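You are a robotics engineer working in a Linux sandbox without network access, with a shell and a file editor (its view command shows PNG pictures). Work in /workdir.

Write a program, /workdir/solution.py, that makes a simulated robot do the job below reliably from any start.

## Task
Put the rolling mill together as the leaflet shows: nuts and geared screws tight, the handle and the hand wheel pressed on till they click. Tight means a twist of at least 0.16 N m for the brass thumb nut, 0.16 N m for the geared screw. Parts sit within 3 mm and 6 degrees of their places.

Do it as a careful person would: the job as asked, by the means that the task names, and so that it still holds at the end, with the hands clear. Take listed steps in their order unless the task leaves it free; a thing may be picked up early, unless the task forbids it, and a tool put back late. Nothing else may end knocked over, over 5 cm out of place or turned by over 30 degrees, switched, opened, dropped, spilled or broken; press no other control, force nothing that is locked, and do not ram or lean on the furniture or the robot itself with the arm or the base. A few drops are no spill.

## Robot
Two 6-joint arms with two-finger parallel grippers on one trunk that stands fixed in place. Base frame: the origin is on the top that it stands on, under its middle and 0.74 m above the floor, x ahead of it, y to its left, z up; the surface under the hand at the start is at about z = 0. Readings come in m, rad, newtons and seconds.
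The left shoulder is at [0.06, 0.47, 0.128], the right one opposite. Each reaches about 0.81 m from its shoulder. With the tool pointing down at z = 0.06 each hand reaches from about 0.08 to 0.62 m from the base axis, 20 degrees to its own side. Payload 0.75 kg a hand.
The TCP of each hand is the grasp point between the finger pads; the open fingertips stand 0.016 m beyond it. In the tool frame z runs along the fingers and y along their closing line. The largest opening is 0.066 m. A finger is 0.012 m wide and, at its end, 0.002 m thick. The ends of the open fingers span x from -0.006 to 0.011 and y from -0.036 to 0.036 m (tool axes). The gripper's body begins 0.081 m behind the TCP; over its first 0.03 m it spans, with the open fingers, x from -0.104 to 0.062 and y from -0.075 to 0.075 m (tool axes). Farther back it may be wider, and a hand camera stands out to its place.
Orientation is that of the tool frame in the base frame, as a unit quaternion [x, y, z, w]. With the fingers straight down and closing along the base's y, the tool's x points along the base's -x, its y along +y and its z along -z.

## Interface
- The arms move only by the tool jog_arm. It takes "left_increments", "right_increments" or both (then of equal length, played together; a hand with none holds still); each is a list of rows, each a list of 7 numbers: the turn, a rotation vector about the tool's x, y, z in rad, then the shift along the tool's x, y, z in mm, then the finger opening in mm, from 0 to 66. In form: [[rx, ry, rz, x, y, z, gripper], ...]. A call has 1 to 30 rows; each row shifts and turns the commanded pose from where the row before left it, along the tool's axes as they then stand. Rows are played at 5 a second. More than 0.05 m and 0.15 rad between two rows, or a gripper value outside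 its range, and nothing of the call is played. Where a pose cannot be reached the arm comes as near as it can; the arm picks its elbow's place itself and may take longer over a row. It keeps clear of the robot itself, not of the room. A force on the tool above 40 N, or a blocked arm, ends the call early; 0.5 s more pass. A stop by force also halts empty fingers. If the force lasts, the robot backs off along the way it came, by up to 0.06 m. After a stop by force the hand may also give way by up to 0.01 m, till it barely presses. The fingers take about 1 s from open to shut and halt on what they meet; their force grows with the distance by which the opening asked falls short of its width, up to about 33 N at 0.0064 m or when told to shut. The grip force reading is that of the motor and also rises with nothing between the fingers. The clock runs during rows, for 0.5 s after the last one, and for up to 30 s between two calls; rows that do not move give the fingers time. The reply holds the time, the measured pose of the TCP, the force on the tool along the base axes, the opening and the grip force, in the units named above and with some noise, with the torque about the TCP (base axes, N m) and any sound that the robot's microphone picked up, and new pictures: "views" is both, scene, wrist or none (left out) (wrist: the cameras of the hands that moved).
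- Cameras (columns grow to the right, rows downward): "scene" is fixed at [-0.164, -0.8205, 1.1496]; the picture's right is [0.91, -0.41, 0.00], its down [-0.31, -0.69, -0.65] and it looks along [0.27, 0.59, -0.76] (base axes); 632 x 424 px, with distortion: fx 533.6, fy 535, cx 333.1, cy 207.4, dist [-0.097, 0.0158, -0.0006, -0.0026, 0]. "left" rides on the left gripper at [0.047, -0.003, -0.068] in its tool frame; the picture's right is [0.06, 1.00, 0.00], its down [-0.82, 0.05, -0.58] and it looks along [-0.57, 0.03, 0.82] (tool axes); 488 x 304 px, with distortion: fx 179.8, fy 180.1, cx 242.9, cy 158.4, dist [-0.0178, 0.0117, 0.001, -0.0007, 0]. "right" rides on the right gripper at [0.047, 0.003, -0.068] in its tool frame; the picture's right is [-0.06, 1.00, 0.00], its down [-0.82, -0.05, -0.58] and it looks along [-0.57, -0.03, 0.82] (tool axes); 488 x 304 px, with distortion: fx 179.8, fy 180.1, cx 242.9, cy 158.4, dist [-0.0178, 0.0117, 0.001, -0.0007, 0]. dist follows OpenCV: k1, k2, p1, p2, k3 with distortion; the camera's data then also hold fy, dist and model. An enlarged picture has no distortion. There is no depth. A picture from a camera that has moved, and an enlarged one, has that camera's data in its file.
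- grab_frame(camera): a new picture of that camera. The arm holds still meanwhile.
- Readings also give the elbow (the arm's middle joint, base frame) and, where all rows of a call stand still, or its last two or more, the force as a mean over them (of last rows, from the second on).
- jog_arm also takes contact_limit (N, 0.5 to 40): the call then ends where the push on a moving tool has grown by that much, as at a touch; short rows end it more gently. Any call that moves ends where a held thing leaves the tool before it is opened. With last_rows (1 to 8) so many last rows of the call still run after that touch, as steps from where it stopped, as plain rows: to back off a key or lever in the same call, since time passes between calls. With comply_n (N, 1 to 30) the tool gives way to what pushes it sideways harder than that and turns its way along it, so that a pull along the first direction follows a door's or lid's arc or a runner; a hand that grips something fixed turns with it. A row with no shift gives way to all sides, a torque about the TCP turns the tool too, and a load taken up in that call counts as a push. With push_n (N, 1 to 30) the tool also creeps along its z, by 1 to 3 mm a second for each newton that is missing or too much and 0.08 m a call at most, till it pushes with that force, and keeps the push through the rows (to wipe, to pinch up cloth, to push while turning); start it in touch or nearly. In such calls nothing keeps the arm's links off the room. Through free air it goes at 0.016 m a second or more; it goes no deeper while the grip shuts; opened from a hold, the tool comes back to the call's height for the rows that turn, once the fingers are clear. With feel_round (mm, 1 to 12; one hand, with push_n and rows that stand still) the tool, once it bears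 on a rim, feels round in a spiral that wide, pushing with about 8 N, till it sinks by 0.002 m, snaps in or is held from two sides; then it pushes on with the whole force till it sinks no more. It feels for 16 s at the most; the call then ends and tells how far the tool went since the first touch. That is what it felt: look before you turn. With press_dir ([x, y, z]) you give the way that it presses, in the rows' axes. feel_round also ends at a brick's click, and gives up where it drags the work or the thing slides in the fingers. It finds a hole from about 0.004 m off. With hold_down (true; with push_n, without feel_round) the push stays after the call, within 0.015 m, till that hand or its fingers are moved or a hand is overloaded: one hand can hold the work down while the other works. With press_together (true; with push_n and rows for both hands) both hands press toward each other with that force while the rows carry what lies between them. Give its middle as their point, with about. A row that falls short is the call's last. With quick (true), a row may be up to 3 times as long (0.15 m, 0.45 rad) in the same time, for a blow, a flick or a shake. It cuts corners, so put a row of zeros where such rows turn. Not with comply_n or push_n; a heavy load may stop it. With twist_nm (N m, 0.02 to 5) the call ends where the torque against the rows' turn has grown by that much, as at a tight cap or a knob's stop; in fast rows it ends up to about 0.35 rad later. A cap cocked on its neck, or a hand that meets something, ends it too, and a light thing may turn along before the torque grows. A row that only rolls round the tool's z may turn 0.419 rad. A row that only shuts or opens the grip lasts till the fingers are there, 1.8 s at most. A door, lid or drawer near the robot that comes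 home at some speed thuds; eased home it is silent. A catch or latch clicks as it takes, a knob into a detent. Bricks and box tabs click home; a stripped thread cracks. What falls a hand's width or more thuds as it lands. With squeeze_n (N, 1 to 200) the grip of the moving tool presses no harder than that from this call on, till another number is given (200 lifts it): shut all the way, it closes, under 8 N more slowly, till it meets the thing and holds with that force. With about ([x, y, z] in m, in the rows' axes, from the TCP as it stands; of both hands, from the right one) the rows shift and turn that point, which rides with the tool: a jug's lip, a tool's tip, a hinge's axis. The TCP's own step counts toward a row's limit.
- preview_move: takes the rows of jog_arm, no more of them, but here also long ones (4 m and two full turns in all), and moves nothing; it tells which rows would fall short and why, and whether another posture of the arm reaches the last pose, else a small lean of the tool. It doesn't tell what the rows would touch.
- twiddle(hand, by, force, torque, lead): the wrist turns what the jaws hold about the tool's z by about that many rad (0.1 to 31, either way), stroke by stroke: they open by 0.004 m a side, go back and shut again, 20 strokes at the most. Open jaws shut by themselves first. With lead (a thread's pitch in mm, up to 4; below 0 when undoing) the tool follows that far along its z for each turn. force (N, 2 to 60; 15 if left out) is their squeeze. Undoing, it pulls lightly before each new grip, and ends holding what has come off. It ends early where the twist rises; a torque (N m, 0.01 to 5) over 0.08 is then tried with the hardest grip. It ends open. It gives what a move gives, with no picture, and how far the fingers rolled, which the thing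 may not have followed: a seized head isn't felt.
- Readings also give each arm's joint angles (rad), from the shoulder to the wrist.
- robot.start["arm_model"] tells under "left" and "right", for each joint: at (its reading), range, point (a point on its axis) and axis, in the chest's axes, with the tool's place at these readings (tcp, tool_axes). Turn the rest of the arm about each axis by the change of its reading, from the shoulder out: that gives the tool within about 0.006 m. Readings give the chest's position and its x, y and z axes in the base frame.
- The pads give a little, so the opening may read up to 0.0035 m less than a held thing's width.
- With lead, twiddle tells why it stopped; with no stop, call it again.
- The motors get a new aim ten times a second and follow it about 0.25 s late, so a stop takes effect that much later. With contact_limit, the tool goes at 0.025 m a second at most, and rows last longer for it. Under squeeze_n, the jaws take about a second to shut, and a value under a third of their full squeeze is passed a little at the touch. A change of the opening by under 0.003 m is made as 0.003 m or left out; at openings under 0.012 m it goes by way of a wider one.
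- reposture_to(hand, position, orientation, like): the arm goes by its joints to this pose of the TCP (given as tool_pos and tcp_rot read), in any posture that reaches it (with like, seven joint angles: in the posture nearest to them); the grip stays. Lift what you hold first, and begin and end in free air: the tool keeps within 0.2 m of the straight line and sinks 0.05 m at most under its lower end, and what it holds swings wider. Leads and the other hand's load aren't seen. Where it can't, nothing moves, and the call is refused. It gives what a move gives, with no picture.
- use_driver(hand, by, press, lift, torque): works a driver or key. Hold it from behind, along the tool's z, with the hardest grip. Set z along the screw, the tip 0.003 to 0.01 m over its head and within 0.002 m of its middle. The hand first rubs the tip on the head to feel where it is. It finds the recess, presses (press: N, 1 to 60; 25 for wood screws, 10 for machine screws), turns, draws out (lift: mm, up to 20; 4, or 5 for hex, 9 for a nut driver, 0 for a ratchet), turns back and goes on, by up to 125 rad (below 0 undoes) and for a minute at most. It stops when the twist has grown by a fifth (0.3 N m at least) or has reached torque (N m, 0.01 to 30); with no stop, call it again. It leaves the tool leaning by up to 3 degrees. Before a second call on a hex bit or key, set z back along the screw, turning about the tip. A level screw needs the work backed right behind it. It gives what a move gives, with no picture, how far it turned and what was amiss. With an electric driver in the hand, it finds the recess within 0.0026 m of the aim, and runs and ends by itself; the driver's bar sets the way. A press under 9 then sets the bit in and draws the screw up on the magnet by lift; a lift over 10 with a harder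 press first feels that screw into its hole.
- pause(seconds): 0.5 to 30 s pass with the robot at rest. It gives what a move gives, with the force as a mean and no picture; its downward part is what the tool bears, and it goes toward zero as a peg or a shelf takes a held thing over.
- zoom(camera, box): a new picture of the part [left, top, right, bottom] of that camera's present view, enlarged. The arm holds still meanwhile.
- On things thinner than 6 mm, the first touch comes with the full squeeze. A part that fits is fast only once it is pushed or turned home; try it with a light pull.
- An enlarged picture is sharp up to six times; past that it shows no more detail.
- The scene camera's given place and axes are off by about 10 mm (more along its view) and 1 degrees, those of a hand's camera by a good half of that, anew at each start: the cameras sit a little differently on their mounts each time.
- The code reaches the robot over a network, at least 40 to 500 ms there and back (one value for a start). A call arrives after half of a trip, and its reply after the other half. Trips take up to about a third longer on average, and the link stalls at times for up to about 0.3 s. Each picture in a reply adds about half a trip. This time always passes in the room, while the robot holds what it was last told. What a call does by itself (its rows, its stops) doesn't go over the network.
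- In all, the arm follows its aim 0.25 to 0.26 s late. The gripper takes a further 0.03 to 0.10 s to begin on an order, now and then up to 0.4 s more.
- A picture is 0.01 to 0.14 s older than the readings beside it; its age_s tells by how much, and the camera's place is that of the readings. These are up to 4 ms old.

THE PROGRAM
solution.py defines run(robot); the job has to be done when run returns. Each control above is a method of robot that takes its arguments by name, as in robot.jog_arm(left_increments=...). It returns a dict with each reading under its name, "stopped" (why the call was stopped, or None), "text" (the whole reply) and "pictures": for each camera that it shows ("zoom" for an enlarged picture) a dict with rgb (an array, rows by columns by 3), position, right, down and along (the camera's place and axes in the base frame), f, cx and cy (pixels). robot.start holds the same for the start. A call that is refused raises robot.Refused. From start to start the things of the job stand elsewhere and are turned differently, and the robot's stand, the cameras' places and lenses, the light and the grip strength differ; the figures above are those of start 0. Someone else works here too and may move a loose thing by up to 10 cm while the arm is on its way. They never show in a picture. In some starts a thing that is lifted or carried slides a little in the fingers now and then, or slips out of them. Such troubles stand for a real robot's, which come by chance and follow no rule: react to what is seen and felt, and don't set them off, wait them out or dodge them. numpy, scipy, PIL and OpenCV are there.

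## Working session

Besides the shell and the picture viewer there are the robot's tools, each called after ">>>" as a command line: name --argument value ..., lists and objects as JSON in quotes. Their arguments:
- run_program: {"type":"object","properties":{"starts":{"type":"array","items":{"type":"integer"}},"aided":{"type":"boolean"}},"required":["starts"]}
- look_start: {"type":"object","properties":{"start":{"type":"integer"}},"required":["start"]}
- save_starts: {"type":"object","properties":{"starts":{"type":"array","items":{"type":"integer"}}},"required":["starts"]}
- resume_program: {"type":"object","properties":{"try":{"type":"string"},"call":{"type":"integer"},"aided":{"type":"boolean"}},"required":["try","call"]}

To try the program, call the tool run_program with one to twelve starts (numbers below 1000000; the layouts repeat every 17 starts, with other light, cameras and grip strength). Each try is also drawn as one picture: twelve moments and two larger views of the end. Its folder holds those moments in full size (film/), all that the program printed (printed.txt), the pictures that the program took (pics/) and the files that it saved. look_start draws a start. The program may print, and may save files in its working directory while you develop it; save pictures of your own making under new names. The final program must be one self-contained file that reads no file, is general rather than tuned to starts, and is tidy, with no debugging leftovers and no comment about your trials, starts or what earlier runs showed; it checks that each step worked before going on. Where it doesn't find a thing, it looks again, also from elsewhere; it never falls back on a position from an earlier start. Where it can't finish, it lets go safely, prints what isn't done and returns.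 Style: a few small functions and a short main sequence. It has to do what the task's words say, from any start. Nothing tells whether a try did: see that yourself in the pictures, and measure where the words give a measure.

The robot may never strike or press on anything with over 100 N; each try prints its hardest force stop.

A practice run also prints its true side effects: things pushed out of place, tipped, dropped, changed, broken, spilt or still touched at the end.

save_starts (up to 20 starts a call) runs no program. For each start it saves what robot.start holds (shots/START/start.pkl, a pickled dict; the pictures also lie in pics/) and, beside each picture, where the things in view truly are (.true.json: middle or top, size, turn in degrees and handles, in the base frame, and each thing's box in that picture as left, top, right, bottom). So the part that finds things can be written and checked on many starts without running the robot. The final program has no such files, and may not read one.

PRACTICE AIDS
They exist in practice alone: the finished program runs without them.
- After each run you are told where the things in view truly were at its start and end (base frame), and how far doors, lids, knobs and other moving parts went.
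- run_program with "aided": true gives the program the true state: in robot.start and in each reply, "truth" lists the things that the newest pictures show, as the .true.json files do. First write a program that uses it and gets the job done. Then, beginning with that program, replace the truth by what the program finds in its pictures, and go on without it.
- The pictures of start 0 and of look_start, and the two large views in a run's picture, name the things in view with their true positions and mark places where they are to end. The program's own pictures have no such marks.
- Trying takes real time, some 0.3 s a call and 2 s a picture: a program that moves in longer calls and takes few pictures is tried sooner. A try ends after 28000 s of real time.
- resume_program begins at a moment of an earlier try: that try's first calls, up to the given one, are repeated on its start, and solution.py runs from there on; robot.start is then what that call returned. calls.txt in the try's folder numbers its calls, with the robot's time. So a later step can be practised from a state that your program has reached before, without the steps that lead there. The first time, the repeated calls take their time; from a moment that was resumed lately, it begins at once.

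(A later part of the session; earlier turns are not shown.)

```bash
cd /workdir/dev; cat calib.py survey.py sight.py
```

```text
# ---------------------------------------------------------------- calibration on the fingers and on the mill's frame

def spread(mm, degrees):
    """The covariance of a step; each argument is one number or three."""
    return np.diag(np.r_[np.broadcast_to(mm, 3), np.radians(np.broadcast_to(degrees, 3))] ** 2.0)


def carry(covariance, T):
    """The covariance of a step that is given in other axes, which stand at T in the present ones."""
    A = np.zeros((6, 6))
    A[:3, :3] = A[3:, 3:] = T[:3, :3]
    A[:3, 3:] = np.cross(T[:3, 3], T[:3, :3], axis=0)
    return A @ covariance @ A.T


class Calibration:
    """A Kalman filter over both arms' errors and the frame's place (x, y, heading)."""

    def __init__(self, arms):
        self.arms, self.state = arms, np.zeros(27)
        arm = np.r_[np.radians([1.5, 0.8, 0.8, 3, 2, 3.5]), 5, 5, 9, np.radians([0.6, 0.6, 0.6])]
        self.covariance = np.diag(np.r_[arm, arm, 100, 100, 1] ** 2)

    def block(self, arm):
        return slice(0, 12) if arm.side == 1 else slice(12, 24)

    @property
    def frame(self):
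        return shift(*self.state[24:26]) @ spin(Z, np.degrees(self.state[26]))

    def begin(self, frame):
        self.state[24:] = *frame[:2, 3], np.arctan2(frame[1, 0], frame[0, 0])

    def predict(self, arm, state, on_frame):
        """How the camera would see the frame, or else the hand."""
        errors = state[self.block(arm)]
        seen = inv(MOUNTS[arm.side] @ nudge(errors[6:]))
        if on_frame:
            seen = seen @ inv(forward(arm.q + errors[:6], arm.side)[0]) @ shift(*state[24:26]) @ spin(Z, np.degrees(state[26]))
        return seen

    def slope(self, arm, state, on_frame):
        back = inv(self.predict(arm, state, on_frame))
        D = np.array([back @ self.predict(arm, state + 1e-5 * e, on_frame) for e in np.eye(27)])
        return np.c_[D[:, :3, 3], D[:, 2, 1], D[:, 0, 2], D[:, 1, 0]].T / 1e-5

    def expect(self, arm, on_frame):
        """The pose in which the camera should see it, and the covariance of that."""
        seen, H = self.predict(arm, self.state, on_frame), self.slope(arm, self.state, on_frame)
        return seen, H @ self.covariance @ H.T + self.noise(seen, on_frame)

    def noise(self, seen, on_frame):
        return carry(spread(0.5, 0.12) if on_frame else spread(0.1, 0.03), inv(seen))

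    def learn(self, arm, seen, info, on_frame):
        noise = np.linalg.inv(2 * info + 1e-6 * np.eye(6)) + self.noise(seen, on_frame)
        state = self.state
        for _ in range(3):
            H = self.slope(arm, state, on_frame)
            gain = self.covariance @ H.T @ np.linalg.inv(H @ self.covariance @ H.T + noise)
            state = self.state + gain @ (step_of(inv(self.predict(arm, state, on_frame)) @ seen) + H @ (state - self.state))
        self.state, self.covariance = state, self.covariance - gain @ H @ self.covariance
        for each in self.arms:
            each.errors = state[self.block(each)]


def match(view, shape, poses, reach, others=(), scale=None):
    """Slide the shape over the picture from each of the poses; (score, pose) for each, the best first."""
    found = []
    for seen in poses:
        points, tangents = view.edges(shape, seen, others, most=80)
        if len(points) >= 12:
            scale = scale or max(1, int(np.ptp(view.project(apply(seen, points)), axis=0).max() / 55))
            found.append(view.slide(points, tangents, seen, reach, scale))
    return sorted(found, key=lambda each: -each[0])


def calibrate_camera(calibration, arm):
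    """Find where the camera sits from pictures of the fingers at two openings."""
    for opening in (OPEN, 30.0):
        arm.grip(opening, rest=2)
        view, fingers = arm.zoom([124, 76, 364, 226]), finger_shape(arm.width)
        fingers.solids = []
        seen, covariance = calibration.expect(arm, False)
        poses = [shift(z=z) @ seen for z in range(-24, 25, 3)] if opening == OPEN else [seen]
        fits = [view.fit(fingers, start, covariance, reaches=(12, 8, 4, 2.5), prior=seen)
                for _, start in match(view, fingers, poses, 90 if opening == OPEN else 6, scale=3)[:4]]
        seen, info, share = max(fits, key=lambda fit: fit[2])
        if share > 0.5:
            calibration.learn(arm, seen, info, False)
    arm.opening = OPEN


def look_poses(arm, point, distance, headings=range(-180, 180, 15), slopes=(0, 15, 30, 45), row=75):
    """Reachable tool poses from which the point shows above the fingers, the view leaning by one of the slopes."""
    ray = arm.mount[:3, :3] @ unit([0, (row - 158) / 180, 1])
    hand = spin(Y, np.degrees(np.arctan2(-ray[0], ray[2]))) @ pose(-arm.mount[:3, 3] - distance * ray)
    poses = np.array([pose(point) @ spin(Z, heading) @ spin(Y, -slope) @ DOWN @ hand for slope in slopes for heading in headings])
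    return poses[arm.reaches(poses)]


# ---------------------------------------------------------------- finding things in pictures from above

class Survey:
    """The edges of several pictures, laid over each other at any height above the table. Rows run along x."""
    CORNER, CELL, SIZE = np.array([-60.0, -640.0]), 2.0, (400, 640)

    def __init__(self, views, hiding):
        self.layers, self.levels = [], {}
        for view in views:
            ground = apply(inv(view.camera), self.grid(2))
            pixels = view.project(ground).astype(np.float32)
            flat = View(dict(rgb=cv2.remap(view.rgb, pixels, None, cv2.INTER_LINEAR, borderMode=cv2.BORDER_REFLECT), f=1, cx=0, cy=0))
            coarse = apply(inv(view.camera), self.grid(0.25))
            free = view.shows(coarse)
            for shape, seen in view.blockers(hiding):
                free[free] = ~shape.hides(apply(inv(seen), coarse[free]), inv(seen)[:3, 3])
            free = cv2.resize(cv2.erode(free.astype(np.float32), np.ones((3, 3))), self.SIZE[::-1])
            maps = np.dstack([*flat.edge_maps(2, floor=40.0), np.ones(self.SIZE)]) * free[..., None]
            self.layers.append((view.camera[:3, 3], np.split((255 * maps).astype(np.uint8), 3, axis=2)))

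    def grid(self, fine=1):
        """Points of the table top, `fine` of them to a cell."""
        x, y = (self.CORNER[k] + (np.arange(int(self.SIZE[k] * fine)) + 0.5) * self.CELL / fine for k in (0, 1))
        return np.dstack(np.broadcast_arrays(x[:, None], y[None, :], 0.0))

    def level(self, z):
        if z not in self.levels:
            total = np.zeros((*self.SIZE, 9), np.uint16)
            for eye, maps in self.layers:
                k, (row, column) = 1 - z / eye[2], (eye[:2] - self.CORNER) / self.CELL - 0.5
                M = np.array([[k, 0, column * (1 - k)], [0, k, row * (1 - k)]])
                total += np.dstack([cv2.warpAffine(np.ascontiguousarray(part), M, self.SIZE[::-1]) for part in maps])
            count = total[..., 8:] / np.float32(255)
            self.levels[z] = np.ascontiguousarray(np.moveaxis(((total[..., :8] + 4) / (count + 0.15)).astype(np.uint8), 2, 0))
        return self.levels[z]

    def score(self, points, tangents):
        """For each cell, how well these edges are met when they are shifted there."""
        total, (n, m) = np.zeros(self.SIZE, np.uint16), self.SIZE
        ways = np.round(np.arctan2(tangents[:, 1], -tangents[:, 0]) * 8 / np.pi).astype(int) % 8
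        for (i, j, z), way in zip(np.round(points / [self.CELL, self.CELL, 4]).astype(int), ways):
            total[max(0, -i):n - max(0, i), max(0, -j):m - max(0, j)] += \
                self.level(4 * z)[way, max(0, i):n - max(0, -i), max(0, j):m - max(0, -j)]
        return total / np.float32(255 * len(points))

    def propose(self, kind, rest, count, free, headings, raised=None, most=60):
        """The likeliest poses of a kind in one rest, over the free cells; `raised` marks those on a board."""
        shape, eye = kind.rough, 5000 * rest[2, :3]
        points, tangents = shape.outline(eye)
        keep = np.flatnonzero(~shape.hides(points, eye) & (shape.depth(points + 2.5 * rest[2, :3]) < -0.4) &
                              (np.abs(tangents @ rest[2, :3]) < 0.6) & (apply(rest, points)[:, 2] < 120))
        keep = keep[np.linspace(0, len(keep) - 1, min(most, len(keep))).astype(int)]
        best, which, poses = np.zeros(self.SIZE, np.float32), np.zeros(self.SIZE, np.uint16), []
        for heading, z in itertools.product(headings, (0,) if raised is None else (0, BOARD)):
            poses.append(shift(z=z) @ spin(Z, heading) @ rest)
            score = self.score(apply(poses[-1], points[keep]), tangents[keep] @ poses[-1][:3, :3].T)
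            better = (score > best) if raised is None else (score > best) & (raised == (z > 0))
            np.copyto(best, score, where=better)
            np.copyto(which, len(poses) - 1, where=better)
        best *= free
        apart = 13 if kind in PARTS else 101
        peaks = np.argwhere((best == cv2.dilate(best, np.ones((apart, apart)))) & (best > 0.15))
        peaks = peaks[np.argsort(-best[tuple(peaks.T)])[:count]]
        return [shift(*self.CORNER + (np.array([i, j]) + 0.5) * self.CELL) @ poses[which[i, j]] for i, j in peaks]


def lying(kind, T, mm, degrees):
    """The covariance, in the thing's axes, of a pose that is this unsure along and about the table's axes."""
    return carry(spread(mm, degrees), inv(T) @ pose(apply(T, kind.shape.ball[0])))


def weigh(kind, T, covariance, views, hiding, most=3):
    """Fit a thing to the views that show it best. It keeps the share of its edges that were met, and the evidence."""
    thing, shown = Thing(kind, T), []
    for view in views:
        seen = inv(view.camera) @ T
        if view.shows(apply(seen, kind.shape.skin[::4])).mean() > 0.2:
            others = view.blockers(hiding)
            shown.append((len(view.edges(kind.look, seen, others, 5000)[0]) * kind.look.pitch + 1, view, seen, others))
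    shown = sorted(shown, key=lambda each: -each[0])[:most]
    if any(view.has_colour(kind, seen, others) for _, view, seen, others in shown):
        stiff, pull, shares = np.linalg.inv(covariance), np.zeros(6), []
        for _, view, seen, others in shown:
            got, info, share = view.fit(kind.look, seen, covariance, others, reaches=(6, 3.5, 2.5))
            weight = share ** 2 * np.linalg.inv(np.linalg.inv(info + 1e-6 * np.eye(6)) + lying(kind, T, 1.0, 0.4))
            stiff, pull = stiff + weight, pull + weight @ step_of(inv(seen) @ got)
            shares.append(share)
        thing.pose = T @ nudge(np.linalg.solve(stiff, pull))
        thing.share = np.average(shares, weights=[each[0] ** 2 for each in shown])
        thing.evidence = (thing.share - 0.35) * np.sqrt(shown[0][0])
    return thing


def on_board(boards, points):
    return np.any([(np.abs(apply(inv(board.pose), points)[..., :2]) < 135).all(-1) for board in boards], axis=0)


def settled(kind, T, boards):
    """(pose, covariance) for the ways in which a thing may rest about there: flat, or leaning on a board's edge."""
    middle = apply(T, kind.shape.ball[0])
    flat = shift(z=BOARD * on_board(boards, middle) - apply(T, kind.shape.points)[:, 2].min()) @ T
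    ways = [(flat, lying(kind, flat, (3, 3, 0.8), (1, 1, 6)))]
    for board in boards:
        local = apply(inv(board.pose), middle)
        axis = int(abs(local[1]) > abs(local[0]))
        if -4 < abs(local[axis]) - 135 < 0.8 * kind.shape.ball[1] and abs(local[1 - axis]) < 150:
            along = np.cross(Z, board.pose[:3, axis] * np.sign(local[axis]))
            for lean in (12, 20, 28):
                T = pose(middle) @ spin(along, lean) @ pose(-middle) @ flat
                T = shift(z=-apply(T, kind.shape.points)[:, 2].min()) @ T
                ways.append((T, lying(kind, T, (3, 3, 1.5), (4, 4, 6))))
    return [(T @ spin(Z, phase), covariance) for T, covariance in ways for phase in kind.phases]


def clash(part, other):
    """Whether a part would take up the same room as another thing."""
    T, shape = inv(other.pose) @ part.pose, part.kind.shape
    return other.kind.shape.depth(apply(T, 0.7 * shape.skin + 0.3 * shape.ball[0])).max() > 0.5 or other.kind.shape.gap(shape, T) < -4


def find_fixtures(views, frame):
    """The two boards and the leaflet."""
    survey, found = Survey(views, [frame]), []
    x, y, _ = np.moveaxis(survey.grid(), 2, 0)
    for kind, free, turn in ((ROLLER_BOARD, abs(y) < 520, 180), (PARTS_BOARD, abs(y) < 520, 180), (LEAFLET, (x > 450) & (abs(y) < 250), 21)):
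        poses = survey.propose(kind, kind.rests[0], 4, free, np.arange(-turn, turn, 1.5), most=200)
        found.append(max((weigh(kind, T, lying(kind, T, (3, 3, 0.5), (0.3, 0.3, 1.5)), views, [frame], 5) for T in poses),
                         key=lambda thing: thing.evidence))
    return found


def find_parts(views, wanted, known, boards):
    """Find as many of the wanted parts (a list of kinds) as show among the known things."""
    tall = [thing for thing in known if thing.kind in (FRAME, LEAFLET, GUARD, ROBOT)]
    survey, wanted, found = Survey(views, tall), list(wanted), []
    raised, free = on_board(boards, survey.grid()), np.ones(survey.SIZE, np.uint8)

    def take(candidates, solid):
        for thing in sorted(candidates, key=lambda each: -each.evidence):
            if thing.share > 0.42 and thing.kind in wanted and not any(clash(thing, other) for other in solid + found):
                wanted.remove(thing.kind)
                found.append(thing)

    take([weigh(kind, board.pose @ place, lying(kind, board.pose @ place, (2, 2, 1), 2), views, tall) for board in boards
          for holder, kind, place in HOLDERS if holder is board.kind and kind in wanted], [t for t in known if t not in boards])
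    for family in ([BRIDGE], [GUARD], [PLAIN, GROOVED], [SHORT, TALL, GEAR], [BLACK, SCREW, HANDLE, WHEEL], [TABLE], [NUT], [WASHER]):
        for thing in known + found:
            if thing.kind in PARTS:
                cells = (apply(thing.pose, thing.kind.shape.skin)[:, :2] - survey.CORNER) / survey.CELL
                cv2.fillConvexPoly(free, cv2.convexHull(cells[:, ::-1].astype(np.int32)), 0)
        candidates = []
        for kind in (kind for kind in family if kind in wanted):
            for usual, rest in zip([1, 0, 0, 0], kind.rests):
                poses = (T for T in survey.propose(kind, rest, 30, free, kind.headings(rest, 10), raised)
                         if any(view.has_colour(kind, inv(view.camera) @ T, view.blockers(tall)) for view in views))
                for T in itertools.islice(poses, 5 if usual else 3):
                    for twin in (SHORT, TALL) if kind in (SHORT, TALL) and usual else (kind,):
                        for way in settled(twin, T, boards):
                            candidates.append(weigh(twin, *way, views, tall))
                            candidates[-1].evidence *= 1 if usual else 0.75
        take(candidates, known)
    return found


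# ---------------------------------------------------------------- close looks

def refine(view, kind, start, prior, covariance, others, reaches):
    """Fit a part. Its edges are chamfered, so its size in the picture tells its distance only roughly."""
    middle, radius = kind.look.ball
    ray = np.r_[(middle - inv(prior)[:3, 3]) * 0.3 / radius, 0, 0, 0]
    covariance = covariance + np.outer(ray, ray)
    got, info, share = view.fit(kind.look, start, covariance, others, reaches, prior)
    return got @ nudge(-ray * (ray @ np.linalg.solve(covariance, step_of(inv(prior) @ got)))), info, share


def track(view, kind, seen, covariance, others, reach):
    """Fit a thing that should show at about `seen`, give or take `reach` mm: (pose, information, share of edges met)."""
    pixels = view.f * reach / np.linalg.norm(apply(seen, kind.look.ball[0]))
    poses = [seen @ spin(Z, phase) for phase in kind.phases]
    starts = poses + [start for _, start in match(view, kind.look, poses, min(pixels, 120), others)[:2]]
    got, info, share = max((refine(view, kind, start, unspun(kind, start, seen, True), covariance, others, (10, 6, 4, 2.5))
                            for start in starts), key=lambda fit: fit[2])
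    return unspun(kind, got, seen), info, share


def unspun(kind, T, like, back=False):
    """A round thing's pose T, turned about its axis to match another pose; with `back`, that one turned to match T."""
    R = inv(T) @ like
    turn = 0 if kind.turn else np.degrees(np.arctan2(R[1, 0] - R[0, 1], R[0, 0] + R[1, 1]))
    return like @ spin(Z, -turn) if back else T @ spin(Z, turn)


def recognise(view, kinds, believed, hiding, boards, reach=22.0):
    """The best account of what lies where a thing is believed to be, over these kinds and all their rests."""
    camera, others, middle = view.camera, view.blockers(hiding), believed.middle
    seen, _, share = track(view, believed.kind, inv(camera) @ believed.pose, lying(believed.kind, believed.pose, (4, 4, 0.8), 3), others, 10)
    things = [appraised(view, believed.kind, seen, share, others, 1.1)] * bool(view.has_colour(believed.kind, seen, others))
    for kind in kinds:
        for usual, rest in zip([1, 0, 0, 0], kind.rests):
            ways = [settled(kind, shift(*middle[:2]) @ spin(Z, heading) @ rest, boards)[0][0] for heading in kind.headings(rest, 12)]
            pixels = view.f * reach / np.linalg.norm(middle - camera[:3, 3])
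            for _, seen in match(view, kind.rough, [inv(camera) @ T for T in ways], pixels, others)[:3 if usual else 2]:
                wanted, ray = apply(ways[0], kind.shape.ball[0]), apply(camera @ seen, kind.shape.ball[0]) - camera[:3, 3]
                T = shift(*camera[:3, 3] + ray * (wanted[2] - camera[2, 3]) / ray[2] - wanted) @ nearest(ways, camera @ seen)
                for T, covariance in settled(kind, T, boards):
                    if view.has_colour(kind, inv(camera) @ T, others):
                        seen, _, share = refine(view, kind, *[inv(camera) @ T] * 2, covariance + lying(kind, T, (1, 1, 0.5), (1, 1, 4)), others, (14, 9, 6, 4, 2.5))
                        things.append(appraised(view, kind, seen, share, others, 1 if usual else 0.85))
    return max(things, key=lambda thing: thing.evidence, default=None)


def nearest(poses, T):
    return min(poses, key=lambda each: angle_between(each, T))


def appraised(view, kind, seen, share, others, favour):
    thing = Thing(kind, view.camera @ seen)
    thing.share, thing.evidence = share, favour * (share - 0.3) * (len(view.edges(kind.look, seen, others, 5000)[0]) * kind.look.pitch) ** 0.35
    return thing
```

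```bash
cd /workdir/dev; cat grasp.py world.py steps.py
```

```text
# ---------------------------------------------------------------- ways to hold a part

# where the fingers pinch: the point, the closing line, the width there and how far the fingertips go past the point
PINCHES = {
    SHORT: [((0, 0, 12), X, 29.2, 3), ((11.5, 0, 11), Y, 44, 4)],
    TALL: [((0, 0, 24), X, 29.2, 3), ((11.5, 0, 17.5), Y, 44, 4)],
    BLACK: [((0, 0, 12.5), X, 29.2, 3), ((11.5, 0, 9), Y, 44, 4)],
    PLAIN: [((0, 0, -6), X, 32, 6)],
    GROOVED: [((0, 0, -8), X, 32, 6)],
    TABLE: [((0, 0, 60), X, 53.6, 3), ((0, 9, 60), X, 53.6, 3), ((0, 0, 35), Y, 16, 4), ((0, 0, 35), X, 16, 4)],
    GUARD: [((0, 0, 90), Y, 44, 4), ((0, 0, 55), Y, 44, 4)],
    BRIDGE: [((0, 0, 20), X, 16.1, 6), ((0, 0, 20), Y, 16.1, 6)],
    WASHER: [((0, 0, 1), X, 18, 2.5)],
    NUT: [((0, 0, 9.5), X, 21.6, 5)],
    SCREW: [((0, 0, 46.5), X, 46.6, 5.5)],
    GEAR: [((0, 0, 6.5), X, 46.6, 4), ((0, 0, 17.5), X, 17.6, 3.5)],
    HANDLE: [((0, 0, 5.5), X, 17, 4), ((0, 0, 19), Y, 17, 5), ((17, 0, 19), Z, 11.8, 3.5), ((-17, 0, 19), Z, 11.8, 3.5)],
    WHEEL: [((0, 0, 16), X, 55.6, 5)]}
REGRASP, RISKS = 3.0, {SCREW: 15, WASHER: 40, TABLE: 1.5, PLAIN: 15, GROOVED: 15, HANDLE: 3}  # the cost of setting a part down


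class Grasp:
    """`tool` is the tool's pose in the part's axes; `slant` is the angle between the fingers and the part's axis."""

    def __init__(self, kind, pinch, rank, degrees, sign):
        point, closing, self.width, bite = pinch
        start = -Z if closing[2] == 0 else Y
        way = spin(closing, degrees)[:3, :3] @ start
        self.kind, self.slant = kind, angle(way, -Z)
        self.tool = pose(point, np.c_[np.cross(sign * closing, way), sign * closing, way]) @ shift(-1.2 if kind in (NUT, SCREW) else -2.5, 0, bite - 16)
        self.cost = 0.3 * rank + 0.05 * max(0, -apply(inv(self.tool), kind.shape.ball[0])[0])

    def possible(self):
        return hand_shape(round(self.width + 3)).gap(self.kind.shape, inv(self.tool), 2) > 0.3


@functools.lru_cache(None)
def grasps(kind):
    return [Grasp(kind, pinch, rank, degrees, sign) for rank, pinch in enumerate(PINCHES[kind])
            for degrees in np.arange(-180, 180, 7.5) for sign in ((1, -1) if kind.turn else (1,))]


@functools.lru_cache(None)
def symmetries(kind):
    turned = [spin(Z, degrees) for degrees in range(0, 360, kind.turn or 10)]
    middle = pose(kind.shape.ball[0] * Z)
    return np.array(turned + [T @ middle @ spin(X, 180) @ inv(middle) for T in turned if kind.flips])


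class Place:
    """A pose at which a part is taken or let go. It leaves along `way`, must be reached at all these `heights`
    along it, and may be let go between the two heights of `drop`."""

    def __init__(self, cell, thing, where, way=Z, heights=(0, 35), drop=(0, 0), slant=180):
        self.cell, self.thing, self.way, self.heights, self.drop = cell, thing, way, heights, drop
        self.pose, self.grasps, self.checked = where, grasps(thing.kind), {}
        self.tools = where @ symmetries(thing.kind) @ np.array([grasp.tool for grasp in self.grasps])[:, None]
        able = (self.tools[..., 2, 2] < 0.15) & np.array([grasp.slant <= slant for grasp in self.grasps])[:, None]
        able &= (self.tools[..., 2, :] @ HAND_CORNERS.T).min(-1) > 4
        self.costs = {arm: np.full(able.shape, np.inf) for arm in cell.arms}
        for arm in cell.arms:
            self.costs[arm][able] = np.max([arm.effort(pose(way * h) @ self.tools[able]) for h in heights], axis=0)

    def option(self, arm, g):
        """The cheapest free way to use a grasp here: (cost, tool pose, opening, height of letting go), or an endless cost."""
        if (arm, g) not in self.checked:
            costs, best = self.costs[arm][g], (np.inf,)
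            for s in np.argsort(costs)[:24]:
                if costs[s] < best[0] - 0.3 and self.grasps[g].possible:
                    best = min(best, self.free(self.tools[g, s], self.grasps[g], costs[s]), key=lambda each: each[0])
            self.checked[arm, g] = best
        return self.checked[arm, g]

    def free(self, tool, grasp, cost):
        room = lambda height, opening: self.cell.room(pose(self.way * height) @ tool, opening, skip=self.thing, most=8)
        for play in (16, 8):
            opening = min(grasp.width + play, OPEN)
            for height in np.unique(np.linspace(self.drop[0], self.drop[1], 4)) if room(self.drop[1], opening) > 1.5 else ():
                least = room(height, opening)
                if least > 1.5 and all(room(h, opening) > 2.5 for h in (height + 15, height + 30, self.heights[-1])):
                    return cost + (8 - least) / 6 + (height - self.drop[0]) / 8 + (16 - play) / 16, tool, opening, height
        return np.inf,

    def best_costs(self, arm):
        """For each grasp what it costs here, as far as that has been checked."""
        return np.array([self.checked.get((arm, g), (cost,))[0] for g, cost in enumerate(self.costs[arm].min(1))])


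class Carry:
    """One hand takes a part at one place and lets it go at another; `take` and `put` are options of these places."""

    def __init__(self, source, target, arm, g):
        self.arm, self.grasp, self.g, self.source, self.target = arm, source.grasps[g], g, source, target
        self.put = target.option(arm, g)
        self.take = source.option(arm, g) if self.put[0] < np.inf else self.put
        self.cost = self.take[0] + self.put[0] + self.grasp.cost


def bounds(source, target):
    """For each arm and grasp, what carrying a part between two places costs at least."""
    return np.array([source.best_costs(arm) + target.best_costs(arm) for arm in source.costs]) + [grasp.cost for grasp in source.grasps]


def direct(source, target, limit=np.inf):
    """The cheapest carry from one place to another that costs less than the limit, or None."""
    best, least = None, bounds(source, target)
    for n, g in zip(*np.unravel_index(np.argsort(least, axis=None), least.shape)):
        if least[n, g] >= limit - 0.3:
            break
        carry = Carry(source, target, source.cell.arms[n], g)
        if carry.cost < limit:
            best, limit = carry, carry.cost
    return best


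def free_spots(cell, thing):
    """Places on the bare table with room for a part: some that both arms reach well and some near the part."""
    grid = np.array([(x, y, 5.0) for x in range(110, 490, 15) for y in range(-330, 340, 15)])
    room = np.min([-other.kind.shape.depth(apply(inv(other.pose), grid)) for other in cell.things
                   if other is not thing and other.seat is None], axis=0) - min(np.ptp(thing.kind.shape.bounds, axis=0).max() / 2, 70)
    stretch = np.max([np.linalg.norm((grid - shoulder(side))[:, :2], axis=1) for side in (1, -1)], axis=0)
    spots = []
    for cost in [stretch] * 4 + [np.linalg.norm(grid - thing.middle, axis=1)] * 2:
        k = np.argmin(cost - 2 * np.minimum(room, 50) + 1e4 * (room < 12))
        spots += [grid[k, :2]] * bool(room[k] >= 12)
        room = np.where(np.linalg.norm(grid - grid[k], axis=1) < 40, 0, room)
    return spots


def plan(cell, thing, target):
    """The first carry on the cheapest way to the target: straight there, or by way of the table."""
    source, kind = Place(cell, thing, thing.pose), thing.kind
    best = direct(source, target)
    limit = (best.cost if best else 60.0) - REGRASP
    if limit > 1:
        stops = [Place(cell, thing, shift(*spot) @ spin(Z, heading) @ rest) for spot in free_spots(cell, thing)
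                 for rest in kind.rests for heading in kind.headings(rest, 30)]
        risk = {stop: RISKS.get(kind, 0) if stop.pose[2, 2] > 0.999 else 2 for stop in stops}
        for _ in range(10):
            least = {stop: bounds(source, stop).min() + bounds(stop, target).min() + risk[stop] for stop in stops}
            stop = min(stops, key=least.get, default=None)
            if stop is None or least[stop] > limit - 0.5:
                break
            stops.remove(stop)
            there = direct(source, stop, limit)
            onward = there and direct(stop, target, limit - there.cost - risk[stop])
            if onward:
                best, limit = there, there.cost + onward.cost + risk[stop]
    return best


# ---------------------------------------------------------------- the work place

class Cell:
    """The arms and what is known of the things. `mill` is the frame together with the parts that are seated in it."""

    def __init__(self, robot):
        self.arms = [Arm(robot, 'left'), Arm(robot, 'right')]
        self.calibration = Calibration(self.arms)
        self.things, self.boards, self.frame, self.mill = [Thing(ROBOT, np.eye(4))], [], None, FRAME

    def place_mill(self, where):
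        self.frame.pose = where
        for thing in self.things:
            if thing.seat is not None:
                thing.pose = where @ thing.seat

    def rebuild_mill(self):
        shape = Shape(2.0).add(FRAME.shape, np.eye(4))
        for thing in self.things:
            if thing.seat is not None:
                shape.add(thing.kind.rough, thing.seat)
        self.mill = Kind('mill', shape, None, 360)

    def loose(self):
        """The things that are neither part of the mill nor in a hand."""
        return [thing for thing in self.things if thing.seat is None and thing.grip is None and thing is not self.frame]

    def missing(self):
        """The kinds of the parts whose places are not known."""
        return [kind for kind in PARTS for _ in range(kind.count - sum(thing.kind is kind for thing in self.things))]

    def near(self, point, skip=None, reach=60.0):
        """The things that may hide something at this point."""
        return [thing for thing in self.things if thing is not skip and thing.grip is None and thing.kind is not ROBOT and
                np.linalg.norm(thing.middle - point) < thing.kind.shape.ball[1] + reach]

    def room(self, tool, opening, skip=None, most=25.0, load=None):
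        """How far the hand and its load stay from the table, from all things and from where the robot lets no finger go."""
        fingers = apply(tool, [(0, a * (opening / 2 + 10), -40) for a in (-1, 1)])
        for x, y, radius, top in ((0, 0, 88, 130), (60, 470, 141, 170), (60, -470, 141, 170)):
            most = min(most, np.maximum(np.hypot(*(fingers[:, :2] - (x, y)).T) - radius, fingers[:, 2] - top).min())
        for shape, T in [(hand_shape(round(opening)), tool)] + ([(load.kind.shape, tool @ load.grip)] if load else []):
            low, back = (shape.skin @ T[2, :3]).min() + T[2, 3], inv(T)
            most = min(most, low)
            for thing in self.things:
                if thing is not skip and thing.grip is None and thing.middle[2] + thing.kind.shape.ball[1] + most > low:
                    most = shape.gap(thing.kind.shape, back @ thing.pose, most)
        return most

    def route(self, arm, goal, level):
        """A way to the goal at this height, and by how much it comes too near to anything."""
        stations = [arm.tool] + [arm.eased(shift(z=level - T[2, 3]) @ T) for T in (arm.tool, goal) if T[2, 3] < level - 10] + [goal]
        path = np.vstack([arm.sweep(a, b) for a, b in zip(stations, stations[1:])])
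        tools = np.vstack([[arm.tool], forward(path + arm.errors[:6], arm.side)[0]])
        rooms = np.array([self.room(T, arm.width if arm.held else arm.opening, load=arm.held) for T in tools])
        needs = [rooms[k] - 2 + 0.25 * np.linalg.norm(tools[:, :3, 3] - tools[k, :3, 3], axis=1) for k in (0, -1)]
        return path, (np.minimum(np.minimum(*needs), 22) - rooms).max()

    def travel(self, arm, goal):
        """Go to a pose in free air, over whatever stands between, with the other arm out of the way."""
        for other in self.arms:
            if other is not arm and not other.parked:
                self.park(other)
        self.fly(arm, goal)

    def fly(self, arm, goal):
        far, best = np.linalg.norm(goal[:2, 3] - arm.tool[:2, 3]) > 60, (None, np.inf)
        for level in (130 * far, 180, 220, 260, 300, 350):
            best = min(best, self.route(arm, goal, level), key=lambda each: each[1])
            if best[1] <= 0:
                break
        arm.parked = False
        return arm.follow(best[0], rest=1)

    def park(self, arm):
        self.fly(arm, look_poses(arm, (260, 400 * arm.side, 0), 365, headings=(0,), slopes=(0, -10, 10))[0])
        arm.parked = True

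    def view_from_best(self, arm, thing, distance=165):
        """Go to a pose nearby from which much of a thing shows."""
        poses = look_poses(arm, thing.middle, distance + thing.kind.shape.ball[1] - 25, range(-180, 180, 20))
        costs = 0.1 * np.abs((arm.joints(poses) - arm.q) * [4, 4, 3, 1, 1, 0.6]).sum(1) + 0.03 * arm.effort(poses)
        best, others = (-np.inf, None), self.near(thing.middle, thing)
        for k in np.argsort(costs)[:30]:
            back = inv(poses[k] @ arm.mount)
            if 1 - costs[k] > best[0] and self.room(poses[k], arm.opening) > 15:
                hiding = [arm.fingers()] + [(other.kind.shape, back @ other.pose) for other in others]
                shown = [len(View.any().edges(thing.kind.rough, back @ thing.pose, each, 100)[0]) for each in (hiding, ())]
                best = max(best, (shown[0] / max(shown[1], 1) - costs[k], poses[k]), key=lambda each: each[0])
        if best[1] is not None:
            self.travel(arm, best[1])

    def picture(self, arm, things, margin=8.0):
        """An enlarged picture of these things, with a margin in mm."""
        points = np.vstack([apply(inv(arm.mount) @ thing.grip if thing is arm.held else inv(arm.camera) @ thing.pose, thing.kind.shape.skin)
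                            for thing in things])
        return arm.zoom_on(points, 3 + 180 * margin / points[:, 2].mean())

    def hand(self, arm):
        """What the hand hides from its camera."""
        return [arm.fingers()] + ([(arm.held.kind.shape, inv(arm.mount) @ arm.held.grip)] if arm.held else [])

    def see_mill(self, arm, view):
        """Measure where the mill stands as this arm sees it from here; whether it was found."""
        seen, covariance = self.calibration.expect(arm, True)
        got, info, self.frame.share = track(view, self.mill, seen, covariance + spread((1.5, 1.5, 1), (0.3, 0.3, 0.6)), self.hand(arm), 10)
        if self.frame.share > 0.4:
            if not arm.held:
                self.calibration.learn(arm, got, info, True)
            self.place_mill(arm.camera @ got)
        return self.frame.share > 0.4

    def see_load(self, arm, view):
        """Measure how the part sits in the fingers; whether it is there."""
        thing, tool = arm.held, inv(arm.mount)
        covariance = carry(spread((2, 0.5, 1.2), (2, 6, 2)), inv(thing.grip) @ shift(2.5, 0, 12))
        seen, _, thing.share = track(view, thing.kind, tool @ thing.grip, covariance, [arm.fingers()], 7)
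        if thing.share > 0.4:
            thing.grip = arm.mount @ seen
        return thing.share > 0.4

    def see_part(self, arm, thing, view, mm=(3, 3, 0.8), degrees=3.0):
        """Measure a part that should be within a few `mm` of where it is known to be; whether it is there."""
        others = self.hand(arm) + view.blockers(self.near(thing.middle, thing))[1:]
        seen, _, thing.share = track(view, thing.kind, inv(arm.camera) @ thing.pose, lying(thing.kind, thing.pose, mm, degrees), others, 3 * np.max(mm))
        if thing.share > 0.42:
            thing.pose = arm.camera @ seen
        return thing.share > 0.42


# ---------------------------------------------------------------- the leaflet

class Step:
    """A part and its seat in the frame's axes. It comes in along `way`, meets its first narrow place `entry` mm
    before the seat, and may be let go `drop` mm before it."""

    def __init__(self, kind, seat, entry, drop=(0, 0), way=Z):
        self.kind, self.seat, self.entry, self.drop, self.way = kind, seat, entry, drop, way
        self.thing = None

    def place(self, cell, thing):
        frame = cell.frame.pose
        return Place(cell, thing, frame @ self.seat, frame[:3, :3] @ self.way, (0, self.entry + 8), self.drop, 1 if self.kind is NUT else 180)


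ENDS, LYING = (-1, 1), spin(Y, 90)
STEPS = [*[Step(SHORT, shift(48 * a, 0, 34), 84, drop=(14, 23)) for a in ENDS],
         Step(PLAIN, shift(z=56.5) @ LYING, 17),
         *[Step(TALL, shift(48 * a, 0, 56), 62, drop=(0, 6)) for a in ENDS],
         Step(GROOVED, shift(z=90.3) @ LYING, 17),
         *[Step(BLACK, shift(48 * a, 0, 91), 27, drop=(8, 12)) for a in ENDS],
         Step(TABLE, shift(0, -42.2, 14), 14),
         Step(GUARD, shift(-75, 0, 14), 13),
         Step(BRIDGE, shift(z=118), 28),
         *[Step(WASHER, shift(48 * a, 26 * a, 128), 18, drop=(3, 9)) for a in ENDS],
         *[Step(NUT, shift(48 * a, 26 * a, 130), 16, drop=(10, 10)) for a in ENDS],
         *[Step(SCREW, shift(48 * a, 0, 109), 19, drop=(14, 14)) for a in ENDS],
         Step(GEAR, shift(z=150), 10),
         Step(HANDLE, shift(z=169), 11, drop=(3, 9)),
         Step(WHEEL, shift(70, 0, 56.5) @ LYING, 18.5, way=X)]
```

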